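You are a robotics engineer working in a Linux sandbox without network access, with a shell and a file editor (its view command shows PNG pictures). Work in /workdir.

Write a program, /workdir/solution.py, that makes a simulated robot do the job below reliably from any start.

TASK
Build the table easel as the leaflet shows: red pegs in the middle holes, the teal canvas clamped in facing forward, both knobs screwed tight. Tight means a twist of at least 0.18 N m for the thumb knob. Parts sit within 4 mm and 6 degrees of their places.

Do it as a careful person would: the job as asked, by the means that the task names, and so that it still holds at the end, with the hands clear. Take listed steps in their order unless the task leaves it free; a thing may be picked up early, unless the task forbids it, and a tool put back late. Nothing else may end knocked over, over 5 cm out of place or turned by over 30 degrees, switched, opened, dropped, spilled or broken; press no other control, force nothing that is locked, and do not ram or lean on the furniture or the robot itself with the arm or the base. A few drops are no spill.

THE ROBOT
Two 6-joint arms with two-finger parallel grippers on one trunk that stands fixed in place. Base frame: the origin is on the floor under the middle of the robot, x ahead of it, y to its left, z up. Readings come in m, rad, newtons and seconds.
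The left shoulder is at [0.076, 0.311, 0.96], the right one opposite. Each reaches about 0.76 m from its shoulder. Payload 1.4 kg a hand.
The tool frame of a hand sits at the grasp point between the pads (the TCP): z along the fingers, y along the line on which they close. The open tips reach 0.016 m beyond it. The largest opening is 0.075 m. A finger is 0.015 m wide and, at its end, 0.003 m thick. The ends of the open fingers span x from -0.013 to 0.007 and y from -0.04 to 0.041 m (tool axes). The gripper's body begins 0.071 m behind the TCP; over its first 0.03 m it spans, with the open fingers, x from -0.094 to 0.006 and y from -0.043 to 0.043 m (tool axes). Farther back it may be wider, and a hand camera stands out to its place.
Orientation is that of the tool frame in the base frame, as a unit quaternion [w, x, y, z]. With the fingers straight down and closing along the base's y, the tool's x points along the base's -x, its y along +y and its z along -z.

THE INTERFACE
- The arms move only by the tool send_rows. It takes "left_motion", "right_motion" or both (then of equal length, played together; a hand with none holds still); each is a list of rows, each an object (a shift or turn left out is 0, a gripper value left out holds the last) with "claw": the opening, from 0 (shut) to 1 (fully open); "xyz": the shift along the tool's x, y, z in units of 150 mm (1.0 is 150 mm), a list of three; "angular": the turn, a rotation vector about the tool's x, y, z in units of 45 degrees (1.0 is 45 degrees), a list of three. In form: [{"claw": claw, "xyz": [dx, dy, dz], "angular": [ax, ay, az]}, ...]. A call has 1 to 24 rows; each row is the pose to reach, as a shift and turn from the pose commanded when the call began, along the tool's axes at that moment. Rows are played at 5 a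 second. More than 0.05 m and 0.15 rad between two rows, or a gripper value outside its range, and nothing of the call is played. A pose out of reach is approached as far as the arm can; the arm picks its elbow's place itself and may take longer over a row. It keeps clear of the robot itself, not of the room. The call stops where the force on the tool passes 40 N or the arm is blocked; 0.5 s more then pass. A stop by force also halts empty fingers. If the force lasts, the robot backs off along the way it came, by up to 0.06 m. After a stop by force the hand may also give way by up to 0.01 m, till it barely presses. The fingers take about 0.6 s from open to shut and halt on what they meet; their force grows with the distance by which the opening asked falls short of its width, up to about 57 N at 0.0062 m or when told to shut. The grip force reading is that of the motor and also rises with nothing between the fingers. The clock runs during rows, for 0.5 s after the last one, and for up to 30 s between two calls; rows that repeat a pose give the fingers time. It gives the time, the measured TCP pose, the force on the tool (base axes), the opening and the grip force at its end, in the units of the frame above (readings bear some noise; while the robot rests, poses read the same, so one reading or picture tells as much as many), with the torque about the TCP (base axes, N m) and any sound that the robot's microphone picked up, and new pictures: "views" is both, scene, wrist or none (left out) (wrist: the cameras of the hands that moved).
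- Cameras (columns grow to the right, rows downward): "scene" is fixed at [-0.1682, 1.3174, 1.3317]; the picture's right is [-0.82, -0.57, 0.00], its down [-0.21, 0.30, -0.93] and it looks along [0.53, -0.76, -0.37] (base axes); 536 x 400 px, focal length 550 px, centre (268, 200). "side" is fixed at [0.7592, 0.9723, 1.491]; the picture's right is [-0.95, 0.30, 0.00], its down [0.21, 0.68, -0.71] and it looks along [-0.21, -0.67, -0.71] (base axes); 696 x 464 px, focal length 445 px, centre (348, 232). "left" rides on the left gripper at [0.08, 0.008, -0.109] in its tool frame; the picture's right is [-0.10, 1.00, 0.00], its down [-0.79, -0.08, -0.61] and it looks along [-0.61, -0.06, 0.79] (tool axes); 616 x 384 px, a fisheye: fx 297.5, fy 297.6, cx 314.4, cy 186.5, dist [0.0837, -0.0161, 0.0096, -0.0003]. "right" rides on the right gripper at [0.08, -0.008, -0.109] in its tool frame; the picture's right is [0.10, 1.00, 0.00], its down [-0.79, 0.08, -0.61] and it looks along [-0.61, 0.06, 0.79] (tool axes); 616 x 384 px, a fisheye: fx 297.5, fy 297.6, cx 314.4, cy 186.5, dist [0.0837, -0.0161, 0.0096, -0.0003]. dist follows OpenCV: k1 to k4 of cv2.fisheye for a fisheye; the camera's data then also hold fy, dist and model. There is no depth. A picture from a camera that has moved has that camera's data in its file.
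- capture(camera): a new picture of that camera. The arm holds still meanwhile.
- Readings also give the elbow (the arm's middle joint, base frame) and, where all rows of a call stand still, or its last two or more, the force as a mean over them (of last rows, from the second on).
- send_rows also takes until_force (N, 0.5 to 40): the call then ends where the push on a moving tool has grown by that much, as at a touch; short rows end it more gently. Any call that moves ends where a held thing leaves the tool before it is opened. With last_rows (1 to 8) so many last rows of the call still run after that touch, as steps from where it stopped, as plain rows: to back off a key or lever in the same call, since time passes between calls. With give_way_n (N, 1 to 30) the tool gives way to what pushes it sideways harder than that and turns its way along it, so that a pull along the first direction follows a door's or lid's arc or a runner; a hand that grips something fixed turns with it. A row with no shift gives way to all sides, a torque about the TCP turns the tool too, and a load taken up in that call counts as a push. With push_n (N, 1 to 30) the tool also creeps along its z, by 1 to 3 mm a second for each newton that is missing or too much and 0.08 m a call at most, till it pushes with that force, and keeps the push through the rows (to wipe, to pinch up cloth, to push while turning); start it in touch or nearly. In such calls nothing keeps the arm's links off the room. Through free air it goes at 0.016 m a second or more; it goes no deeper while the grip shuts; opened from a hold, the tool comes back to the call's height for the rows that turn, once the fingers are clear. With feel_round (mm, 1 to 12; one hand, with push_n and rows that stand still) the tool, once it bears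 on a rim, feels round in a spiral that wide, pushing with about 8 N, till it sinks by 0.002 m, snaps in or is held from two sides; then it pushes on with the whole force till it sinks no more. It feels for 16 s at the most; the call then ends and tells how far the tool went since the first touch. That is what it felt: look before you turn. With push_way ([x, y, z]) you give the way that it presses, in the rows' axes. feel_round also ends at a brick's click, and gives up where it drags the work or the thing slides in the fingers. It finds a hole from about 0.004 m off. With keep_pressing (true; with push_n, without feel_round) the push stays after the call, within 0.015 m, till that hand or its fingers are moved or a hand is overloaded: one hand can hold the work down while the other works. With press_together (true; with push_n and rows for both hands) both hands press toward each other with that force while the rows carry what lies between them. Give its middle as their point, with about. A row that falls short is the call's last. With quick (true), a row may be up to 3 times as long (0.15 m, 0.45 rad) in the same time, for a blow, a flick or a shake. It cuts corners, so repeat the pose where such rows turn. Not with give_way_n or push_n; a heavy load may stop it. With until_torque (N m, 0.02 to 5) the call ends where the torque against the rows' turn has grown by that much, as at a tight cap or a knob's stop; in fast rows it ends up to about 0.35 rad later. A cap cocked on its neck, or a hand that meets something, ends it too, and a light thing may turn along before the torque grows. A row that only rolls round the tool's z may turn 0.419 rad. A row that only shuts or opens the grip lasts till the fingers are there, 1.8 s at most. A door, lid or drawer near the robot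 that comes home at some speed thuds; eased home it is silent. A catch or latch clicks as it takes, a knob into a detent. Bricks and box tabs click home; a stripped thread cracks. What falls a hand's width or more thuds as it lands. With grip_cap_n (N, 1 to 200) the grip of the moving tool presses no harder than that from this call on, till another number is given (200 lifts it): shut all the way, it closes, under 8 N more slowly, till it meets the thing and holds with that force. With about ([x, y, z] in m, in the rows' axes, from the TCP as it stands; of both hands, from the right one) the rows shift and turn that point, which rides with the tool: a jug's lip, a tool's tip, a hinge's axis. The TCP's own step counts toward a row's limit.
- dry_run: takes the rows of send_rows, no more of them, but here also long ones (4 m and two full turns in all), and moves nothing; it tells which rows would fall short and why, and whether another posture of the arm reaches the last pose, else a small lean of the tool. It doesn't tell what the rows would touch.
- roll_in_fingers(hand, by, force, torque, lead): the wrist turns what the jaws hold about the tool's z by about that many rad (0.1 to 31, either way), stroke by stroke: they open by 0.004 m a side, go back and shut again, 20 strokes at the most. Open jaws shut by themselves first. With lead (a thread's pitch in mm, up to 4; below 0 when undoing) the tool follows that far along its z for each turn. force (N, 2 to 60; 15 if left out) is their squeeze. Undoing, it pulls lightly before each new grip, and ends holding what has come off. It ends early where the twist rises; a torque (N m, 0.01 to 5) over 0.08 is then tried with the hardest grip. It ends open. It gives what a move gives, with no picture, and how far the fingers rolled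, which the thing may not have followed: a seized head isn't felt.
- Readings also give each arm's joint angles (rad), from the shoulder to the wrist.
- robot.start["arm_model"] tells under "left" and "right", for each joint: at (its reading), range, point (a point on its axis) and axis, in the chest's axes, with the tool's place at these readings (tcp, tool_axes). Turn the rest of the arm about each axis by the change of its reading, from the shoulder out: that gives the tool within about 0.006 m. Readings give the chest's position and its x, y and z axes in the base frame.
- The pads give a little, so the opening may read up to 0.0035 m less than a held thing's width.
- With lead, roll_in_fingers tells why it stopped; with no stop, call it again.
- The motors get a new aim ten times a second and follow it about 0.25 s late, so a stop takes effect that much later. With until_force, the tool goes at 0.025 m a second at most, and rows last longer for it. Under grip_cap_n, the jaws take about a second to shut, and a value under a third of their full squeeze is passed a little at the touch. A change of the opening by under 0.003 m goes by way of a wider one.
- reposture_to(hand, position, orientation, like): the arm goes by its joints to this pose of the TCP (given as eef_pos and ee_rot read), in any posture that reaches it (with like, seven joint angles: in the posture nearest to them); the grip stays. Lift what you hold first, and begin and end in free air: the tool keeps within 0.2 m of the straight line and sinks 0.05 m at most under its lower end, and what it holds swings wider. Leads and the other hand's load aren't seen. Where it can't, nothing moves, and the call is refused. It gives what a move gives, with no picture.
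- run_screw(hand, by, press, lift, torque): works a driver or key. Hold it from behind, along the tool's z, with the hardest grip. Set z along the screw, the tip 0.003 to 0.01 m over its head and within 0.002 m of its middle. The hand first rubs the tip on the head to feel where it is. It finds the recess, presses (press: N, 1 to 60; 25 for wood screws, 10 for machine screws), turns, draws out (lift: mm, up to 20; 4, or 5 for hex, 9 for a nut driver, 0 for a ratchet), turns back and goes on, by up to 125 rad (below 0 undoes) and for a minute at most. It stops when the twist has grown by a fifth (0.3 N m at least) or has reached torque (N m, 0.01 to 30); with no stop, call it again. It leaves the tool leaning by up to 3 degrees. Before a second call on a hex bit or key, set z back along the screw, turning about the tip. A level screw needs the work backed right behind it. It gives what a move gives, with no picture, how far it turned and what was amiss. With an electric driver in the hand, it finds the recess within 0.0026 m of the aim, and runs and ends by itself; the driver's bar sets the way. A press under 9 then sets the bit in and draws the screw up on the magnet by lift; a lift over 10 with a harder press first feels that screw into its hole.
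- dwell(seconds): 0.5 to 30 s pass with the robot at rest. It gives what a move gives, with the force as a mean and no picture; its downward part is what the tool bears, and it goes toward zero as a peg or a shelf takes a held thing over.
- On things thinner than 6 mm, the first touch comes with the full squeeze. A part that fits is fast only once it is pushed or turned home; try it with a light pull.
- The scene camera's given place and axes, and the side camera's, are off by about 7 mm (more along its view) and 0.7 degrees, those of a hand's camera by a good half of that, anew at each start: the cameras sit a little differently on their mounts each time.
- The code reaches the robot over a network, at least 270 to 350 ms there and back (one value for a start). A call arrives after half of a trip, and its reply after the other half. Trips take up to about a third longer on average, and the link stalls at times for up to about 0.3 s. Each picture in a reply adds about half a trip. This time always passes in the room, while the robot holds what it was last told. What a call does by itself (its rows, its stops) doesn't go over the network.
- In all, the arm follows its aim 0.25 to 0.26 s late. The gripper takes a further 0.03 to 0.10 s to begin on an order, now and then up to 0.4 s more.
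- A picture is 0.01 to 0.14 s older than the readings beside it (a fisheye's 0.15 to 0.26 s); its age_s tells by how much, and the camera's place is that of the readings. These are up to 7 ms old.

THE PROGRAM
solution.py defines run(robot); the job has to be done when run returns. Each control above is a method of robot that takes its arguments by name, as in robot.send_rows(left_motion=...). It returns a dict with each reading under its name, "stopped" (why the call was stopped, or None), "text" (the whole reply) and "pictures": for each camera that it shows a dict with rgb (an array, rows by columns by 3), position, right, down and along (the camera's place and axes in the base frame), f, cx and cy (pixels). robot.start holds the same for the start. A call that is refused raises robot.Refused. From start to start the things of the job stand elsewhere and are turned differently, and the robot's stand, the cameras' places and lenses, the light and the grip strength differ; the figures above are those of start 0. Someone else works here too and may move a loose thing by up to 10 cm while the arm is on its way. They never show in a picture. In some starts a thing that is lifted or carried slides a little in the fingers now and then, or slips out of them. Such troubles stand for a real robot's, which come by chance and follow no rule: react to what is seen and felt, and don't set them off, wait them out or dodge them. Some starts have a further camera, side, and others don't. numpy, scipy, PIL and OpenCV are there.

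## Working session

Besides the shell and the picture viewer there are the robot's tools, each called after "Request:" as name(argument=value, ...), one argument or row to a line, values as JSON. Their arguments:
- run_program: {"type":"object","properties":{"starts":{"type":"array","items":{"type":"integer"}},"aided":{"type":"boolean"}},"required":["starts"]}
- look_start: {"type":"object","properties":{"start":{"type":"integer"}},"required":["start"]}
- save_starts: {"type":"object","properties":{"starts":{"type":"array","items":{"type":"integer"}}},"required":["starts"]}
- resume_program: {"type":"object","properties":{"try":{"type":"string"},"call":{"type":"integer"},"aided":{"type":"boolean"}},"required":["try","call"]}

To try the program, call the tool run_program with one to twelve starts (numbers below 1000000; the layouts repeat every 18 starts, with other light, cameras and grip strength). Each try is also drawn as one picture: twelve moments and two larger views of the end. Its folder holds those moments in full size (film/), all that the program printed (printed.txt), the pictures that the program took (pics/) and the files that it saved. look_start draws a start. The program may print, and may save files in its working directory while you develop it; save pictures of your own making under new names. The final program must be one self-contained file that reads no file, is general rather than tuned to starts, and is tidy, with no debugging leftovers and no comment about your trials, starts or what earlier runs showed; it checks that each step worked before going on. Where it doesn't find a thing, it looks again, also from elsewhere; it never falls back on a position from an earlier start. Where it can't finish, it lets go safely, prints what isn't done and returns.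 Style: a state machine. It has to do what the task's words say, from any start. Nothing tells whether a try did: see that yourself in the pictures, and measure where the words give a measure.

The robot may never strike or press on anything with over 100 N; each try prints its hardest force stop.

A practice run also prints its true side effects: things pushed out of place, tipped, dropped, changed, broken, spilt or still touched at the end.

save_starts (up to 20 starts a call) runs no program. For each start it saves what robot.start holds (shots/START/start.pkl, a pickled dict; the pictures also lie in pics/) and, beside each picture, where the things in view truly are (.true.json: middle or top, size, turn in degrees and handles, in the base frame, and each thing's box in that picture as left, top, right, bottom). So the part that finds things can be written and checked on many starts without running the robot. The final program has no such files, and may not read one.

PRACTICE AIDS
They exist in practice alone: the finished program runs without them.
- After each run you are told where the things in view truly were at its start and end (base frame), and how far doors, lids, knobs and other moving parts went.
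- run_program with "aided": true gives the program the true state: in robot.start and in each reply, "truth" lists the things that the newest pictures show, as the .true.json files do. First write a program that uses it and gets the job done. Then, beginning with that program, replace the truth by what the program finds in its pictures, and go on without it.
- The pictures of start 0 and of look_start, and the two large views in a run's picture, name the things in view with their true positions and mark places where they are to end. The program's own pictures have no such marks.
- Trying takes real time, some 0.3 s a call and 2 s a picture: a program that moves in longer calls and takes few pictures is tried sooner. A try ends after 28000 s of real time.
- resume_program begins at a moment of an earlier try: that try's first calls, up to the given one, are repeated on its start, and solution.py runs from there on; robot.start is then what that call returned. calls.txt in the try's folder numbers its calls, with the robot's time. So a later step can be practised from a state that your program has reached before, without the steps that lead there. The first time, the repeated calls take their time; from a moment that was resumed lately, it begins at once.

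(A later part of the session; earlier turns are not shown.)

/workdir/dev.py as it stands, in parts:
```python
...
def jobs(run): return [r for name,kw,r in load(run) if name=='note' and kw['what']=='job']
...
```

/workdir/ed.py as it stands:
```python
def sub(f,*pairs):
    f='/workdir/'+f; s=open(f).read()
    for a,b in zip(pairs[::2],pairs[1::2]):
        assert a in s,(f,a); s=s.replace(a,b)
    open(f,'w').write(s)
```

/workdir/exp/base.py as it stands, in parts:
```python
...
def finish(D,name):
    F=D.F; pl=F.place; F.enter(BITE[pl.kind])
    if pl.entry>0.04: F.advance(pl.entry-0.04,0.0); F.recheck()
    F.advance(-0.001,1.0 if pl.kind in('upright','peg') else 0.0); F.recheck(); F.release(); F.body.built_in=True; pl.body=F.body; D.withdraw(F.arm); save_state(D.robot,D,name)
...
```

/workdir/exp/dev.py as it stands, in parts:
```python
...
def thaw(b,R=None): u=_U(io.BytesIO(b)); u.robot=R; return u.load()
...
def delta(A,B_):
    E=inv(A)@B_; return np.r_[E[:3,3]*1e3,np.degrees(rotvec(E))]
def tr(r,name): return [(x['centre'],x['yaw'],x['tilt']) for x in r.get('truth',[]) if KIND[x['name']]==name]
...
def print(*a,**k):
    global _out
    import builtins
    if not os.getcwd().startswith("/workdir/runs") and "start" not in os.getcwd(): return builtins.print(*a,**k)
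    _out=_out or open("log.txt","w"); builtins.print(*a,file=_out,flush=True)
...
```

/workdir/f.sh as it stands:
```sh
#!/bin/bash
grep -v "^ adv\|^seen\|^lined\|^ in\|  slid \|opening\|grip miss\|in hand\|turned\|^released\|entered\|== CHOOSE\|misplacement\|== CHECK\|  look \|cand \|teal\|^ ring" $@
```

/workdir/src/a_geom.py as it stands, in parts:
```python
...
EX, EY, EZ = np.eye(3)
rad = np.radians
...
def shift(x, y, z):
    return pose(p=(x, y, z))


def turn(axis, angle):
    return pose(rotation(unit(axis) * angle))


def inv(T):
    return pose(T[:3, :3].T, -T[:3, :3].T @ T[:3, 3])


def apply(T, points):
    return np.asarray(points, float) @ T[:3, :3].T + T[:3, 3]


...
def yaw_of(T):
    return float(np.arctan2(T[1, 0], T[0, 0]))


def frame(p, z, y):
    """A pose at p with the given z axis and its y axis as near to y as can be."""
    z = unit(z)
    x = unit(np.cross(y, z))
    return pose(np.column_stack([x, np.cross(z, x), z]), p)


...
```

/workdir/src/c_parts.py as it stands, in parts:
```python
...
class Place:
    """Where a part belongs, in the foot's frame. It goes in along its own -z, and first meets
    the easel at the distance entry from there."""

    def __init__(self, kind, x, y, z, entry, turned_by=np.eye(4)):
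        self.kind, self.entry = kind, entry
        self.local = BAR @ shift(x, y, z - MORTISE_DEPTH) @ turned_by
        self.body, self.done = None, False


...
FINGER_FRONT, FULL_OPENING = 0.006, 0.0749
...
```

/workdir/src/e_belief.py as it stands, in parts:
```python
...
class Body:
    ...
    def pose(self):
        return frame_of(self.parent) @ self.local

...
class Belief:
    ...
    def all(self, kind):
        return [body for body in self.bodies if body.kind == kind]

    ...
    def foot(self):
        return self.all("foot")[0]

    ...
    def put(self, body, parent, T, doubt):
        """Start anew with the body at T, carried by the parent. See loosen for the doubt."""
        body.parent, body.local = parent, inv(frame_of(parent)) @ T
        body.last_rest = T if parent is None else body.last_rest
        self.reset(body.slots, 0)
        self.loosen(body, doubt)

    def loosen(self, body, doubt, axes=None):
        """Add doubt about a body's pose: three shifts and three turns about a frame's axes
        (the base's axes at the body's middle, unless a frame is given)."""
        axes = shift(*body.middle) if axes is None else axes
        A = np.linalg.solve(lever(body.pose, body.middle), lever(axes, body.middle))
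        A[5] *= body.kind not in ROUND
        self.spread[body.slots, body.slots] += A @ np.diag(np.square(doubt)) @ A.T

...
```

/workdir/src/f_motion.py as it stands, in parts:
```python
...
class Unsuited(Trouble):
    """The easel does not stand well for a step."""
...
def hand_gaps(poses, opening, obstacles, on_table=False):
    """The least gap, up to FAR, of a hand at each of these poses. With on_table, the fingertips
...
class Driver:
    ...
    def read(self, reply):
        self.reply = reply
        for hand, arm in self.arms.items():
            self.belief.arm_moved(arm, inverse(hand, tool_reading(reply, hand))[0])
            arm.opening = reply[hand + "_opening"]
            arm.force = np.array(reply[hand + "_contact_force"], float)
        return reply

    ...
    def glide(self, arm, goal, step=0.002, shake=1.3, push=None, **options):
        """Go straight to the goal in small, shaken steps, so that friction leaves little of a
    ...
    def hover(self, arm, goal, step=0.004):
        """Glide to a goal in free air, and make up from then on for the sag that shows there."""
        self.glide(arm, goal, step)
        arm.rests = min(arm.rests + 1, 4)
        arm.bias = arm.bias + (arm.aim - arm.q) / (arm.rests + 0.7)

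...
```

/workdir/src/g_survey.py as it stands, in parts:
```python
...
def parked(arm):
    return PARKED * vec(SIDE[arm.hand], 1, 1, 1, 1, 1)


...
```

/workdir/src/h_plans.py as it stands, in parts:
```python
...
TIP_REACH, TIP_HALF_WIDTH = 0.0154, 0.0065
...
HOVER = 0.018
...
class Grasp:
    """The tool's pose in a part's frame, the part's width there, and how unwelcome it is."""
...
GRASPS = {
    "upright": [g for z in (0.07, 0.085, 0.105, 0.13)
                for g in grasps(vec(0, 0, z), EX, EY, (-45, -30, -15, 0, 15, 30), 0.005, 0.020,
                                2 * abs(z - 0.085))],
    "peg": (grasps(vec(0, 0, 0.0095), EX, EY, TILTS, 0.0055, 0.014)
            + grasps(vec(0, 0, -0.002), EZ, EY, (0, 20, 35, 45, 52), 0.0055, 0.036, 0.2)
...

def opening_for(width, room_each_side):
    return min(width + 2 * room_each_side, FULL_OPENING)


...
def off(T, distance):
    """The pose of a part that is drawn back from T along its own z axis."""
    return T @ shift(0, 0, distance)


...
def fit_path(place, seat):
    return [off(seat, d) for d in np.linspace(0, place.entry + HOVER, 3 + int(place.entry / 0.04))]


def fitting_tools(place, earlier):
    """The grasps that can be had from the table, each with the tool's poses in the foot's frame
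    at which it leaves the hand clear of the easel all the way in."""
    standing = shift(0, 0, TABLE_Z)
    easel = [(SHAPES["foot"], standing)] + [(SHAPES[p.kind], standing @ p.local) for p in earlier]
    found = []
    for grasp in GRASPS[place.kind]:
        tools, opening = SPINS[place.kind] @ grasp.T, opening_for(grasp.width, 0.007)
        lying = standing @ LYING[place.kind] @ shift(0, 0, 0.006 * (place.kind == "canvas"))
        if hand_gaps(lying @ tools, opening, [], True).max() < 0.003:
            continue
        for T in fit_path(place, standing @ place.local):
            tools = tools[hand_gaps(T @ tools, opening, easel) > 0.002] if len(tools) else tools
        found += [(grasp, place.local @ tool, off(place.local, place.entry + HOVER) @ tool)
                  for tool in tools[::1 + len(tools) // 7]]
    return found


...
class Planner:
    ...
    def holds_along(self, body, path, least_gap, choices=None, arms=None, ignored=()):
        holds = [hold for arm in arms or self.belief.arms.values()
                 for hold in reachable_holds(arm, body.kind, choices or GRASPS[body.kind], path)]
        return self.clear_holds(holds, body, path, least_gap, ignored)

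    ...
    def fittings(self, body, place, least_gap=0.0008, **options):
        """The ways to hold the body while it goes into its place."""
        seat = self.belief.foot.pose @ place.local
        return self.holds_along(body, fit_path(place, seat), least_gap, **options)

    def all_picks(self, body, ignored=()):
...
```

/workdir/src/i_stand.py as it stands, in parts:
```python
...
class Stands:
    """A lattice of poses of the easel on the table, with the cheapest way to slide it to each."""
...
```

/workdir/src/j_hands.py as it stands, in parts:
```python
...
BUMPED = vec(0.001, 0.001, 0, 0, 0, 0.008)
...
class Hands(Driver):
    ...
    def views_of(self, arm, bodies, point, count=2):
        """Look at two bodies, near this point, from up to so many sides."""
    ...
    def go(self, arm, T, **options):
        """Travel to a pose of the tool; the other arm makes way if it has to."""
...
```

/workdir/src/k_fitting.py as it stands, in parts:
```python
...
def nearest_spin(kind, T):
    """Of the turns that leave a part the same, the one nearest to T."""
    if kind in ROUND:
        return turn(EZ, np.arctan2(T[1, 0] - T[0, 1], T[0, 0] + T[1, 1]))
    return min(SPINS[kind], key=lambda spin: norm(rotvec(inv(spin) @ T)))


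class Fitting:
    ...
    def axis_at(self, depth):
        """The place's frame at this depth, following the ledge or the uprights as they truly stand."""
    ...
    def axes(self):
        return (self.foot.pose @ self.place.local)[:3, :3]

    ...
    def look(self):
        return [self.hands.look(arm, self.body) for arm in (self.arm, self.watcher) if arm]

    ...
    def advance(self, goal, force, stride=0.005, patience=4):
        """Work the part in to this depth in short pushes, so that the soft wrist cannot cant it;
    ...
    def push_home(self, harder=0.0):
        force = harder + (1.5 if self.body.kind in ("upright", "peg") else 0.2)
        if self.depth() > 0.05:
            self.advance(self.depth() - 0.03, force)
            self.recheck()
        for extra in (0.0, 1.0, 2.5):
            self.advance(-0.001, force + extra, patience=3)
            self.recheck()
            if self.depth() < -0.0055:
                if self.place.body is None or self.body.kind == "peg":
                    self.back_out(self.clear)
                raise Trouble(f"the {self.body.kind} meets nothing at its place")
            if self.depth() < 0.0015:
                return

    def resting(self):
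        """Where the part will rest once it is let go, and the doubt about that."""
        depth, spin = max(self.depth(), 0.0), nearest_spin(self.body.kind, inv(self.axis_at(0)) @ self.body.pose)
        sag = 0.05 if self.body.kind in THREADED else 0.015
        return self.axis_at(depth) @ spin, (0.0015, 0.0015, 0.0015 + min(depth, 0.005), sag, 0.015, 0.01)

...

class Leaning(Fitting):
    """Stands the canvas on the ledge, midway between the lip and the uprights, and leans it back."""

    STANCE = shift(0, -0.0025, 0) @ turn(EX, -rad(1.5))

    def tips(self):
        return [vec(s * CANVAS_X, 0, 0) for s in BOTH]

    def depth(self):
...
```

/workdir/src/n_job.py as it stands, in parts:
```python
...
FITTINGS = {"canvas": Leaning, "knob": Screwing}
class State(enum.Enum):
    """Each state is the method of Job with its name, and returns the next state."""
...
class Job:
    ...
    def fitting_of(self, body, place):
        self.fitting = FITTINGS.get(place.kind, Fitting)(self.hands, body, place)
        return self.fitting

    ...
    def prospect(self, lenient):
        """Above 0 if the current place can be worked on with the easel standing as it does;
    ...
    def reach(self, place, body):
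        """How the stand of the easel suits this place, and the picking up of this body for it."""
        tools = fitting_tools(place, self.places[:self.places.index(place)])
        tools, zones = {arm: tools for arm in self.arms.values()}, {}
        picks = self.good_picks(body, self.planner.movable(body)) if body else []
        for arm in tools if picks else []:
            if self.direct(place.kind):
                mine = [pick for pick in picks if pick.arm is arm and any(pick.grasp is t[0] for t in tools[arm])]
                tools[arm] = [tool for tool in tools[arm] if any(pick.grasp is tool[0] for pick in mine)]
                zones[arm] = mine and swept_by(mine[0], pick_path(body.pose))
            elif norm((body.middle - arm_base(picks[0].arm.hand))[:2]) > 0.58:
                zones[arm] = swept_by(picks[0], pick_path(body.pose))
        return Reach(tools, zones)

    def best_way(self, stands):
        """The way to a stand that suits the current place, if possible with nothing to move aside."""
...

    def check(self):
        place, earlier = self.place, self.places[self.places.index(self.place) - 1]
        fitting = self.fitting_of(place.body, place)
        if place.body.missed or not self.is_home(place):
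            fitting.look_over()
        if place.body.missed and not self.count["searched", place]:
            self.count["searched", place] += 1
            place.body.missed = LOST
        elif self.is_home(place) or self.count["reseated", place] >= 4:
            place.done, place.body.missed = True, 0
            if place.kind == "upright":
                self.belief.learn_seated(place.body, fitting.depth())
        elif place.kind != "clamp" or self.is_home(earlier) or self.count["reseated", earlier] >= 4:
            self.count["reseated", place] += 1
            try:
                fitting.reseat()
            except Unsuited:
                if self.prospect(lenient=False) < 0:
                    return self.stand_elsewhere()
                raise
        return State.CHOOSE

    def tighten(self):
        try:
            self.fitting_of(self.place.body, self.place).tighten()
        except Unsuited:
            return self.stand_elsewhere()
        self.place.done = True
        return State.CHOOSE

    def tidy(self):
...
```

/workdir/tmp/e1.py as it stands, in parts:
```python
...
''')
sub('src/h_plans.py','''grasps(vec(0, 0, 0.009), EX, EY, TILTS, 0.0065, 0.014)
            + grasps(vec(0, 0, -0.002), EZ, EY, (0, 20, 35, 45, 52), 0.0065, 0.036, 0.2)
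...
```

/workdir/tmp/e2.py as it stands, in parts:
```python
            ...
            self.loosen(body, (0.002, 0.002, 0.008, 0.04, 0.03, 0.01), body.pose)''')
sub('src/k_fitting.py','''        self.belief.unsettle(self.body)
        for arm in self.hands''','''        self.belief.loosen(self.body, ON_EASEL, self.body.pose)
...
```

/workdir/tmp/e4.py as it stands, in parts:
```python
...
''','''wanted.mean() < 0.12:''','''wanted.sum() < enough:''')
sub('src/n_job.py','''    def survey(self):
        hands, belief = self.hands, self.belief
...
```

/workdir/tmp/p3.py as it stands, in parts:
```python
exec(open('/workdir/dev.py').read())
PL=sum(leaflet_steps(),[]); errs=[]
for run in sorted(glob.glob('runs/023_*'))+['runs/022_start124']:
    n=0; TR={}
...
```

```bash
cd /workdir && export OMP_NUM_THREADS=1 OPENBLAS_NUM_THREADS=1; cat > tmp/ed2.py <<'E'
from ed import sub
sub('src/c_parts.py',
'''    """Where a part belongs, in the foot's frame. It goes in along its own -z, and first meets
    the easel at the distance entry from there."""
''','''    """Where a part belongs, in the foot's frame. It goes in along its own -z, first meets the
    easel at the distance entry from there, and slides the distance drop by its own weight.
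    A covered part lies under the ledge, where it can be pushed but not gripped."""
''',
'''        self.kind, self.entry = kind, entry
''','''        self.kind, self.entry, self.drop = kind, entry, 0.004 * (kind == "cup")
''',
'''        self.body, self.done = None, False
''','''        self.body, self.done, self.covered = None, False, False
''')
sub('src/h_plans.py',
'''def opening_for(width, room_each_side):
    return min(width + 2 * room_each_side, FULL_OPENING)
''','''# The shut fingertips just before the lower half of a peg's head.
POKE_GAP = 0.005
POKES = [Grasp(shift(0, -0.006 - 0.012 * rise, 0.016 + POKE_GAP) @ turn(EX, -rise) @ turn(EY, np.pi + aside)
               @ turn(EZ, roll) @ shift(0, 0, -TIP_REACH), 0.0, 0.3 * aside ** 2)
         for aside, rise, roll in rad(list(itertools.product((-36, -18, 0, 18, 36), (-8, 0, 7), (0, 90, 180))))]


def grasps_at(place):
    return POKES if place.covered else GRASPS[place.kind]


def opening_for(width, room_each_side):
    """The opening that leaves so much room round something this wide; shut jaws stay shut."""
    return min(width + 2 * room_each_side, FULL_OPENING) * (width > 0.002)
''',
'''    return [off(seat, d) for d in np.linspace(0, place.entry + HOVER, 3 + int(place.entry / 0.04))]
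''','''    return [off(seat, d) for d in np.linspace(place.drop, place.entry + HOVER, 3 + int(place.entry / 0.04))]
''',
'''    for grasp in GRASPS[place.kind]:
        tools, opening''','''    for grasp in grasps_at(place):
        tools, opening''',
'''        if hand_gaps(lying @ tools, opening, [], True).max() < 0.003:
''','''        if not place.covered and hand_gaps(lying @ tools, opening, [], True).max() < 0.003:
''',
'''        return self.holds_along(body, fit_path(place, seat), least_gap, **options)
''','''        return self.holds_along(body, fit_path(place, seat), least_gap, **{"choices": grasps_at(place), **options})
''')
sub('src/k_fitting.py',
'''            self.advance(-0.001, force + extra, patience=3)
''','''            self.advance(self.place.drop - 0.001, force + extra, patience=3)
''',
'''            if self.depth() < 0.0015:
                return
''','''            if self.depth() < self.place.drop + 0.0015:
                return
''',
'''        depth, spin = max(self.depth(), 0.0), nearest_spin(self.body.kind, inv(self.axis_at(0)) @ self.body.pose)
''','''        depth = max(self.depth() - 0.7 * self.place.drop, 0.0)
        spin = nearest_spin(self.body.kind, inv(self.axis_at(0)) @ self.body.pose)
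''',
'''class Leaning(Fitting):''','''class Pressing(Fitting):
    """Pushes a peg that has crept out under the ledge back in, with the shut fingertips."""

    def look_over(self):
        """Look under the ledge. The peg counts as out unless the pictures show that it is in."""
        peg, belief = self.body, self.belief
        belief.put(peg, self.foot, self.axis_at(-0.007) @ turn(EX, rad(4)) @ shift(0, 0, 0.011), np.zeros(6))
        belief.loosen(peg, (0.0005, 0.0005, 0.004, 0.02, 0.02, 0), peg.pose)
        for arm in self.hands.arms.values():
            self.hands.views_of(arm, [self.uprights[0], peg], apply(peg.pose, (0, -0.003, 0.009)), 1)
        peg.missed = 0

    def reseat(self):
        hands, holds = self.hands, self.hands.planner.fittings(self.body, self.place)
        if not holds:
            raise Unsuited("no hand can get at the peg to push it home")
        arm, tool = holds[0].arm, holds[0].T
        print("  poke", arm.hand, POKES.index(holds[0].grasp), "%.2f %.1f" % (holds[0].worth, holds[0].gap * 1e3), tr(hands.robot.last, "peg"))  #D
        hands.go(arm, self.axis_at(self.place.entry + HOVER) @ tool, speed=0.12, opening=0.0)
        for depth in (0.028, 0.022):
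            hands.look(arm, self.foot)
            hands.hover(arm, self.axis_at(depth) @ tool)
        try:
            for depth, force in ((0.004, 0.0), (-POKE_GAP, 1.5), (-POKE_GAP - 0.002, 3.0)):
                hands.glide(arm, self.axis_at(depth) @ tool, shake=1.5, push=(-force * self.axes()[:, 2], TIP_REACH * EZ))
                print(" poked", delta(self.axis_at(-POKE_GAP) @ tool, arm.tool()), tr(hands.robot.last, "peg"), tr(hands.robot.last, "foot"))  #D
        finally:
            self.belief.loosen(self.foot, 3 * BUMPED)
            hands.glide(arm, self.axis_at(self.place.entry + HOVER) @ tool, 0.003)
        hands.look(arm, self.foot)
        self.body.missed = 1


class Leaning(Fitting):''')
sub('src/n_job.py',
'''        self.fitting = FITTINGS.get(place.kind, Fitting)(self.hands, body, place)
''','''        self.fitting = (Pressing if place.covered else FITTINGS.get(place.kind, Fitting))(self.hands, body, place)
''',
'''        tools = fitting_tools(place, self.places[:self.places.index(place)])
''','''        earlier = self.places[:self.places.index(place)]
        tools = fitting_tools(place, [p for p in self.places if p is not place and (p.body or p in earlier)])
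''',
'''    def check(self):
''','''    def finish(self, place):
        """Count the place as done. Work on the knobs and on the cups shakes the pegs, so these
        are checked again after each of the two steps."""
        place.done, place.body.missed = True, 0
        if place.kind in ("knob", "cup") and all(p.done for p in self.places if p.kind == place.kind):
            for peg in (p for p in self.places if p.kind == "peg" and p.body):
                peg.done, peg.covered, peg.body.missed = False, True, 1

    def check(self):
''',
'''            place.done, place.body.missed = True, 0
            if place.kind == "upright":''','''            self.finish(place)
            if place.kind == "upright":''',
'''        self.place.done = True
        return State.CHOOSE
''','''        self.finish(self.place)
        return State.CHOOSE
''')
E
PYTHONPATH=$PYTHONPATH:/workdir python3 tmp/ed2.py; cat > tmp/p4.py <<'E'
exec(open('/workdir/dev.py').read())
for run in sorted(glob.glob('runs/023_*')):
    J=thaw(jobs(run)[-1][2]); B=J.belief
    if sum(p.done for p in J.places)<10: continue
    for a in B.arms.values(): a.q=parked(a); a.opening=FULL_OPENING
    for p in J.places: p.covered=p.kind=='peg'; p.drop=0.004*(p.kind=='cup'); p.done=True
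    c=J.places[-1]
    if not c.body:
        b=[b for b in B.all('cup') if b.parent is not B.foot][0]; B.put(b,B.foot,B.foot.pose@c.local,np.zeros(6)); c.body=b
    print(run[-3:],np.round(B.foot.pose[:2,3],2),'%4.0f'%np.degrees(yaw_of(B.foot.pose)))
    for place in J.places[2:3]:
        J.place=place; place.done=False; t=time.time(); hs=J.planner.fittings(place.body,place)
        print('   holds',len(hs),[(h.arm.hand[0],POKES.index(h.grasp),round(h.worth,2),round(h.gap*1e3,1)) for h in hs[:3]],'%.1fs'%(time.time()-t))
        if J.prospect(False)<0:
            t=time.time(); J.shunned=[]
            try: way=J.best_way(Stands(B,B.foot))
            except Trouble as e: print(e)
            print('   %.1fs'%(time.time()-t))
E
PYTHONPATH=$PYTHONPATH:/workdir python3 tmp/p4.py
```

```text
131 [   0.5    0.1]  -56
   holds 34 [('l', 24, np.float64(0.69), np.float64(3.2)), ('l', 15, np.float64(0.64), np.float64(2.6)), ('r', 24, np.float64(0.64), np.float64(3.2))] 1.3s
132 [   0.5    0.4]   80
   holds 0 [] 0.0s
   way 18 [ 377.9  161.6] -0 2 []
   9.4s
133 [   0.5    0.2]  121
   holds 0 [] 0.0s
   way 6 [ 474.3  153.9] 171 2 []
   8.4s
134 [   0.4    0.5]   95
   holds 0 [] 0.0s
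   way 21 [ 370.2  152.7] 5 2 []
   9.2s
135 [   0.5    0.2]   37
   holds 7 [('r', 6, np.float64(0.48), np.float64(1.2)), ('r', 3, np.float64(0.46), np.float64(1.2)), ('r', 6, np.float64(0.46), np.float64(0.9))] 0.2s
136 [   0.4    0.0]  -90
   holds 0 [] 1.0s
   way 10 [ 423.9  147.7] -80 2 []
   9.3s
138 [   0.5    0.1] -122
   holds 13 [('l', 17, np.float64(0.63), np.float64(2.3)), ('l', 17, np.float64(0.55), np.float64(2.6)), ('l', 14, np.float64(0.51), np.float64(2.7))] 0.5s
139 [   0.5    0.3]  110
   holds 0 [] 0.1s
   way 8 [ 434.9  151.4] 170 2 []
   9.2s
140 [   0.4    0.2]  -88
   holds 7 [('l', 33, np.float64(0.62), np.float64(2.1)), ('r', 27, np.float64(0.52), np.float64(2.6)), ('l', 33, np.float64(0.5), np.float64(2.6))] 0.9s
141 [   0.5    0.2]  120
   holds 0 [] 0.0s
   way 6 [ 480.5  143.3] 170 2 []
   7.9s
```

```bash
cd /workdir && export OMP_NUM_THREADS=1 OPENBLAS_NUM_THREADS=1; sed -i 's/shift(0, -0.006 - 0.012 \* rise/shift(0, -0.007 - 0.012 * rise/' src/h_plans.py; cat tmp/k5.py; cat sv.py | head -40; ./f.sh runs/023_start130/log.txt | cut -c1-140 | sed -n '18,75p'
```

```text
exec(open('dev.py').read())
np.set_printoptions(precision=1,suppress=True,linewidth=200)
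def hs(H,n=12): return [(h.arm.hand[0],next((i for G in GRASPS.values() for i,g in enumerate(G) if g is h.grasp),-1),round(float(h.worth),2),round(float(h.gap)*1e3,1)) for h in H[:n]]
for call in (256,295):
    J=thaw([j for j in jobs('runs/023_start130') if j[0]==call and j[1]=='ARRANGE'][0][2]); B=J.belief; P=J.planner; foot=B.foot
    print('foot',foot.pose[:2,3]*1e3,np.degrees(yaw_of(foot.pose)))
    print(' picks',hs(P.picks(foot,foot.pose))); print(' lenient',hs(P.picks(foot,foot.pose,ignored=P.movable(foot))))
    H=[h for a in B.arms.values() for h in reachable_holds(a,'foot',GRASPS['foot'],pick_path(foot.pose))]
    easel=easel_parts(B,foot)
    for h in H:
        Q=h.arm.solve(np.array(pick_path(foot.pose))@h.T)[0]; balls=link_balls(*h.arm.links(Q[0])[1:])
        lg=min(sh.gap(apply(inv(foot.pose@l),balls),0.2).min() for sh,l in easel)-LINK_RADIUS
        hg=hand_gaps(np.array(pick_path(foot.pose))@h.T,h.opening(0.007),[(sh,foot.pose@l) for sh,l in easel],True).min()
        og=Room(h.arm,h.opening(0.007),B.placed([foot])).gaps(Q,True).min()
        if hg>0.002: print('   ',hs([h])[0][:3],'spare %.2f link %.0f hand %.1f others %.1f'%(h.arm.solve(foot.pose@h.T)[1],lg*1e3,hg*1e3,og*1e3))
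    led=B.all('ledge')[0]
    print(' ledge picks',hs(P.all_picks(led))); print(' uses',hs(P.fittings(led,J.place)))
exec(open("/workdir/dev.py").read())
def survey_data(run):
    L=load(run); st=L[0][2]; B=start_belief(st); th={(x['name'],tuple(x['centre'])):x for x in st.get('truth',[])}
    V=[view_of(B,h,st['pictures'][h]) for h in HANDS]
    for name,kw,r in L[1:]:
        if name=='capture':
            h=kw['camera']; V.append(view_of(B,h,r['pictures'][h])); th.update({(x['name'],tuple(x['centre'])):x for x in r.get('truth',[])})
            if len(V)==14: break
        elif name=='send_rows':
            for h in HANDS: B.arms[h].q=inverse(h,meas(r,h))[0]
    return B,V,list(th.values()),st
RUNS=['018_start%d'%s for s in (19,20,21,22,23,25,26,28,30,31,32,33)]
def compare(B,th):
    F=[true_pose(x) for x in th if KIND[x['name']]=='foot'][0]; A=F@inv(B.all('foot')[0].pose); out=[]
    for x in th:
        k=KIND[x['name']]; T=true_pose(x); m=apply(T,SHAPES[k].middle)
        if not B.all(k): out.append('%s MISSING'%k); continue
        b=min(B.all(k),key=lambda b:norm(apply(A,b.middle)-m)); E=inv(T)@A@b.pose
        ang=np.degrees(np.arccos(np.clip(E[2,2],-1,1)) if k in ROUND else min(norm(rotvec(E@s)) for s in SPINS[k]))
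        d=norm(apply(A,b.middle)-m)*1e3
        out.append('%s %.0f/%.0f%s'%(k[:3],d,ang,' <<<<' if d>10 or ang>10 else ''))
    return ' '.join(out)
import pickle
def layout(s,B):
    th,tb=pickle.load(open('/workdir/tmp/layouts.pkl','rb'))[s]
    for x in th: B.add(KIND[x['name']],true_pose(x),ON_TABLE)
    if tb is None:
        tb=pickle.load(open('/workdir/tmp/layouts.pkl','rb'))[1][1]; led=B.all('ledge')[0].middle
        dx=min(apply(b.pose,b.shape.corners)[:,0].min() for b in B.bodies)-0.05-0.295; dx=np.clip(dx,-0.1,0.04); dy=B.all('foot')[0].pose[1,3]-0.16
        tb=tb+vec(dx,dy,0); B.add('leaflet',flat(0.77+dx,0.45+dy,TABLE_Z,-np.pi/2),ON_TABLE)
    B.table=Solid(tb); return B
def blank():
    return start_belief(pickle.load(open('/workdir/shots/0/start.pkl','rb')))
def plan_view(B,marks=(),px=500):
    im=np.full((int(0.85*px),int(1.5*px),3),255,np.uint8); f=lambda P:np.round(np.c_[(0.95-P[:,1])*px,(0.98-P[:,0])*px]).astype(np.int32)
    cv2.fillConvexPoly(im,cv2.convexHull(f(B.table.corners)),(200,230,200))
    col={'peg':(0,0,255),'knob':(0,0,0),'cup':(150,150,150),'canvas':(150,150,0),'clamp':(60,60,140),'leaflet':(220,220,220),'peg block':(40,80,120),'canvas block':(40,80,120)}
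    for b in sorted(B.bodies,key=lambda b:b.middle[2]):
        for s in b.shape.solids: cv2.fillConvexPoly(im,cv2.convexHull(f(apply(b.pose,s.corners))),col.get(b.kind,(80,170,230)))
    for h in HANDS: cv2.circle(im,tuple(f(arm_base(h)[None])[0].tolist()),int(0.69*px),(255,0,0),1)
   on easel upright 27 0.05 238
   on easel upright 32 0.04 241
   on easel upright 38 0.04 241
  search upright True [ 395.1  505.0  746.9]  [([0.358, 0.444, 0.747], -92.0, 90), ([0.391, 0.503, 0.747], -95.0, 90)]
== SWEEP upright 0 call 47 t 132 cpu 63
  far [('canvas', array([ 640.8,  160.7,  797.0]))]
   plan canvas block 1 [11  1] to 629 164 -97 worth 3.90
  take upright 1.47 left 60 skew 0 
== SWEEP upright 0 call 55 t 152 cpu 66
  far [('canvas', array([ 640.8,  160.7,  797.0]))]
   plan canvas block 1 [11  1] to 629 164 -97 worth 3.90
  push canvas block left [ -10.0    0.2    0.0] 20 [ 641.2  160.5  753.0] [([0.637, 0.159, 0.753], -91.0, 0)]
  pushed [ 629.1  163.8  753.0] off [   0.0    0.0    0.0    0.0    0.0    0.0] [([0.627, 0.159, 0.753], -97.0, 0)] [  -0.3    0.0    0.2   
== SEARCH upright 0 call 68 t 186 cpu 71
  search canvas block True [ 629.3  162.8  753.0]  [([0.627, 0.159, 0.753], -97.0, 0)]
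== SWEEP upright 0 call 77 t 217 cpu 79
  far []
== PUT_DOWN upright 0 call 77 t 217 cpu 81
== FETCH upright 0 call 87 t 246 cpu 84
  fetch upright 0.93 False
  take upright 1.01 left 41 skew 0 
== FIT upright 0 call 95 t 260 cpu 85
== SWEEP upright 1 call 132 t 344 cpu 91
  far []
== FETCH upright 1 call 132 t 344 cpu 93
  fetch upright 0.92 False
  take upright 0.99 left 41 skew 0 
== FIT upright 1 call 142 t 379 cpu 101
== SWEEP peg 2 call 165 t 428 cpu 107
  far []
== FETCH peg 2 call 165 t 428 cpu 107
  fetch peg 0.72 False
  take peg 0.95 right 9 skew 0 
== FIT peg 2 call 176 t 463 cpu 117
== SWEEP peg 3 call 200 t 514 cpu 127
  far []
== FETCH peg 3 call 200 t 514 cpu 127
  fetch peg 0.74 False
  take peg 0.89 right 15 skew 0 [ 485.7 -243.7  747.0]
== FETCH peg 3 call 219 t 561 cpu 132
  fetch peg 0.74 False
  take peg 1.09 right 9 skew 0 
== FIT peg 3 call 229 t 582 cpu 135
== SWEEP ledge 4 call 256 t 633 cpu 142
  far []
== FETCH ledge 4 call 256 t 633 cpu 142
  fetch ledge -1.00 False
== ARRANGE ledge 4 call 256 t 633 cpu 142
   way 9 [ 381.0  266.5] -169 0 []
   way 9 [ 411.0  296.5] -159 2 []
Trouble while trying to slide the easel to where the hands can work on it: no hand can slide the easel that way
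   at arrange:3515
== RECOVER ledge 4 call 256 t 633 cpu 160
== FETCH ledge 4 call 256 t 633 cpu 160
  fetch ledge -1.00 False
== ARRANGE ledge 4 call 256 t 633 cpu 160
   way 9 [ 381.0  266.5] -169 0 []
   way 8 [ 366.0  311.5] -159 0 []
```

```bash
cd /workdir && wc -l src/*.py && cat src/i_stand.py
```

```text
   165 src/a_geom.py
   152 src/b_shapes.py
   110 src/c_parts.py
   222 src/d_vision.py
   330 src/e_belief.py
   323 src/f_motion.py
    92 src/g_survey.py
   219 src/ga_finding.py
   375 src/h_plans.py
   170 src/i_stand.py
   270 src/j_hands.py
   356 src/k_fitting.py
   134 src/l_screwing.py
   231 src/m_pushing.py
   536 src/n_job.py
  3685 total
from h_plans import *

# ---------------------------------------------------------------- where the easel should stand

STAND_STEP, STAND_TURN = 0.015, rad(10)
RADII, YAWS = np.arange(0.24, 0.80, 0.02), np.arange(37) * STAND_TURN


def stands_before(arm):
    """Poses of the foot straight ahead of the arm, at each of the radii and yaws."""
    x, y, _ = arm_base(arm.hand)
    return np.array([flat(x + r, y, TABLE_Z, yaw) for r in RADII for yaw in YAWS])


def stand_index(arm, x, y, yaw):
    """Where among those radii and yaws a stand lies, as the arm sees it."""
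    dx, dy = x - arm_base(arm.hand)[0], y - arm_base(arm.hand)[1]
    return [(np.hypot(dx, dy) - RADII[0]) / 0.02, (yaw - np.arctan2(dy, dx)) % (2 * np.pi) / STAND_TURN]


class Reach:
    """How well each arm reaches a place of the easel with its tools, wherever the easel stands.
    An arm's zone is the room that has to stay free for picking the part up."""

    def __init__(self, tools, zones):
        self.zones = zones
        self.tables = {arm: np.maximum(fitting_worth(arm, its, stands_before(arm)), -0.2).reshape(len(RADII), -1)
                       for arm, its in tools.items() if its}

    def at(self, stands):
        worth = np.full(stands.x.shape, -0.2)
        for arm, table in self.tables.items():
            index = stand_index(arm, stands.x, stands.y, stands.yaw)
            blocked = stands.touching(self.zones[arm]) if self.zones.get(arm) else 0
            worth = np.maximum(worth, ndimage.map_coordinates(table, index, order=1, cval=-0.2) - 0.5 * blocked)
        return worth.ravel()


def can_hold(arm, easel, feet, tools, margin):
    """For each pose of the foot and each of these tools on it, whether the arm gets there with
    its links clear of the easel, which is given as (shape, pose on the foot)."""
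    Q, spare = arm.solve(feet[:, None] @ tools)
    good = spare > 0.07 + 3 * margin
    T = feet[np.nonzero(good)[0]]
    balls = (link_balls(*arm.links(Q[good])[1:]) - T[:, None, :3, 3]) @ T[:, :3, :3]
    needed = LINK_RADIUS + TRAVEL_GAP + margin
    good[good] = np.all([shape.gap(apply(inv(local), balls), 2 * needed).min(1) > needed
                         for shape, local in easel], axis=0)
    return good


def easel_parts(belief, foot):
    return [(b.shape, inv(foot.pose) @ b.pose) for b in belief.bodies if b is foot or b.parent is foot]


class Stands:
    """A lattice of poses of the easel on the table, with the cheapest way to slide it to each."""

    def __init__(self, belief, foot):
        (x, y), yaw = foot.pose[:2, 3], yaw_of(foot.pose)
        axes = [at + STAND_STEP * np.arange(min(round((low - at) / STAND_STEP), 0),
                                            max(round((high - at) / STAND_STEP), 0) + 1)
                for at, low, high in ((x, 0.30, 0.62), (y, -0.1, 0.55))]
        self.x, self.y, self.yaw = np.meshgrid(*axes, yaw + np.arange(36) * STAND_TURN, indexing="ij")
        self.start = np.argmin(np.hypot(self.x - x, self.y - y) + np.abs(self.yaw - yaw))
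        self.easel = easel_parts(belief, foot)
        points = np.vstack([apply(local, shape.probes) for shape, local in self.easel])
        self.points, self.tall = thinned(points[:, :2]), thinned(points[points[:, 2] > 0.04, :2])
        self.others = [b for b in belief.bodies if b is not foot and b.parent is None]
        fixed, loose = (self.clearance(placed_as(b for b in self.others if (b.kind in FIXED) == which),
                                       self.x, self.y, self.yaw) for which in (True, False))
        ends = self.placed(oblong(0.226, 0.205, 0)[:, :2], self.x, self.y, self.yaw)
        self.overhang = belief.table.depth(np.stack([*ends, np.full(ends[0].shape, TABLE_Z)], -1)).max(-1)
        self.room = np.minimum(fixed, loose)
        toll = (1 + 6 * np.clip(1 - self.room / 0.025, 0, 1) ** 2 + 40 * (loose < 0.005)
                + 60 * np.maximum(self.overhang, 0))
        allowed = ((fixed > min(0.008, fixed.flat[self.start] - 0.003))
                   & (self.overhang < max(0.04, self.overhang.flat[self.start] + 0.005)))
        holds = self.holds(belief.arms.values())
        self.cost, self.before = dijkstra(self.graph(toll + 3 / (1 + holds.sum(-1)), allowed, holds),
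                                          indices=self.start, return_predecessors=True)

    @staticmethod
    def placed(points, x, y, yaw):
        cos, sin = np.cos(yaw)[..., None], np.sin(yaw)[..., None]
        return (x[..., None] + cos * points[:, 0] - sin * points[:, 1],
                y[..., None] + sin * points[:, 0] + cos * points[:, 1])

    def clearance(self, placed, x, y, yaw, tall=False):
        grid, points = clearance_map(placed), self.tall if tall else self.points
        return np.array([clearance_at(grid, *self.placed(points, *row)).min(-1) for row in zip(x, y, yaw)])

    def touching(self, placed):
        """At which stands the easel comes near these placed shapes."""
        return np.minimum(*(self.clearance([(shape, T) for shape, T in placed if (lowest(shape, T[None]) > 0.045) == tall],
                                           self.x, self.y, self.yaw, tall) for tall in (False, True))) < 0.012

    def holds(self, arms):
        """For each stand, which of the holds on the foot an arm can have there."""
        standing = shift(0, 0, TABLE_Z)
        easel = [(shape, standing @ local) for shape, local in self.easel]
        tools = np.array([g.T for g in GRASPS["foot"] if hand_gaps(
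            np.array(pick_path(standing)) @ g.T, opening_for(g.width, 0.007), easel, True).min() > 0.003])
        free = clearance_at(clearance_map(placed_as(b for b in self.others if b.kind in FIXED)),
                            *self.placed(tools[:, :2, 3], self.x, self.y, self.yaw)) > 0.04
        holds = []
        for arm in arms:
            table = can_hold(arm, self.easel, stands_before(arm), tools, 0.008)
            r, yaw = np.round(stand_index(arm, self.x, self.y, self.yaw)).astype(int)
            holds.append(table[np.clip(r, 0, len(RADII) - 1) * len(YAWS) + yaw] & free)
        return np.concatenate(holds, -1)

    def graph(self, toll, allowed, holds):
        index = np.arange(toll.size).reshape(toll.shape)
        holds = np.packbits(holds, -1).reshape(toll.size, -1)
        holds[self.start] = 255
        edges = []
        for step in itertools.product((-1, 0, 1), repeat=3):
            a, b = index.ravel(), np.roll(index, step, (0, 1, 2)).ravel()
            length = np.hypot(np.hypot(self.x.flat[a] - self.x.flat[b], self.y.flat[a] - self.y.flat[b]),
                              0.12 * STAND_TURN * step[2])
            use = allowed.flat[a] & allowed.flat[b] & (length < 0.05) & (a != b) & (holds[a] & holds[b]).any(1)
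            edges.append((a[use], b[use], (length * (toll.flat[a] + toll.flat[b]) / 2)[use]))
        a, b, cost = map(np.concatenate, zip(*edges))
        return sparse.csr_matrix((cost, (a, b)), (toll.size,) * 2)

    def ways(self, reaches, shunned, keep_out):
        """The ways to stands that suit the first of the places to come; first those that suit
        the longest run of them. Stands near the shunned poses or the placed shapes are left out."""
        x, y, yaw = self.x.ravel(), self.y.ravel(), self.yaw.ravel()
        worth = np.array([reach.at(self) for reach in reaches])
        run = np.cumprod(np.clip(worth / 0.55, 0, 1), axis=0)
        merit = (3 * run[0] + 0.6 * (run * worth).sum(0) - 0.5 * self.cost - 1.2 * np.abs(y - 0.15)
                 - 50 * np.maximum(self.overhang.ravel() + 0.005, 0)
                 - 40 * np.maximum(0.02 - self.room.ravel(), 0))
        merit[(worth[0] < 0.3) | (self.overhang.ravel() > 0.02)] = -np.inf
        merit[self.touching(keep_out).ravel()] = -np.inf
        while True:
            for T in shunned:
                merit[(np.hypot(x - T[0, 3], y - T[1, 3]) < 0.035) & (np.abs(wrap(yaw - yaw_of(T))) < 0.3)] = -np.inf
            nodes = [int(np.argmax(merit))]
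            if not np.isfinite(merit[nodes[0]]):
                return
            while nodes[0] != self.start:
                nodes.insert(0, self.before[nodes[0]])
            way = np.column_stack([x[nodes], y[nodes], np.unwrap(yaw[nodes])])
            way[1:-1] = (way[:-2] + 2 * way[1:-1] + way[2:]) / 4
            way = [flat(a, b, TABLE_Z, c) for a, b, c in way]
            shunned = way[-1:]
            yield way

    def in_the_way(self, way):
        """The loose parts that the easel would run into."""
        x, y, yaw = np.array([[(T[0, 3], T[1, 3], yaw_of(T))] for T in way[1:] + way[-1:]]).transpose(2, 0, 1)
        return [body for body in self.others
                if body.kind not in FIXED and self.clearance(placed_as([body]), x, y, yaw).min() < 0.004]


def sliding_hold(planner, foot, path, ignored=()):
    """The hold on the foot that takes it farthest along the path, and how many poses that is;
    None if there is none."""
    rest = planner.belief.placed([foot, *ignored])
    easel, path, found = easel_parts(planner.belief, foot), np.array(path), []
    for hold in planner.picks(foot, foot.pose, ignored=ignored):
        gaps = Room(hold.arm, hold.opening(0.007), rest).gaps(hold.arm.solve(path @ hold.T)[0], True)
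        good = can_hold(hold.arm, easel, path, hold.T[None], 0.0)[:, 0] & (gaps > 0.008)
        count = int(np.cumprod(good[1:]).sum()) + 1
        if count > 1:
            found.append((count * (1 + (count == len(path))) + 4 * hold.worth, hold, count))
    return max(found, key=lambda item: item[0])[1:] if found else None
```

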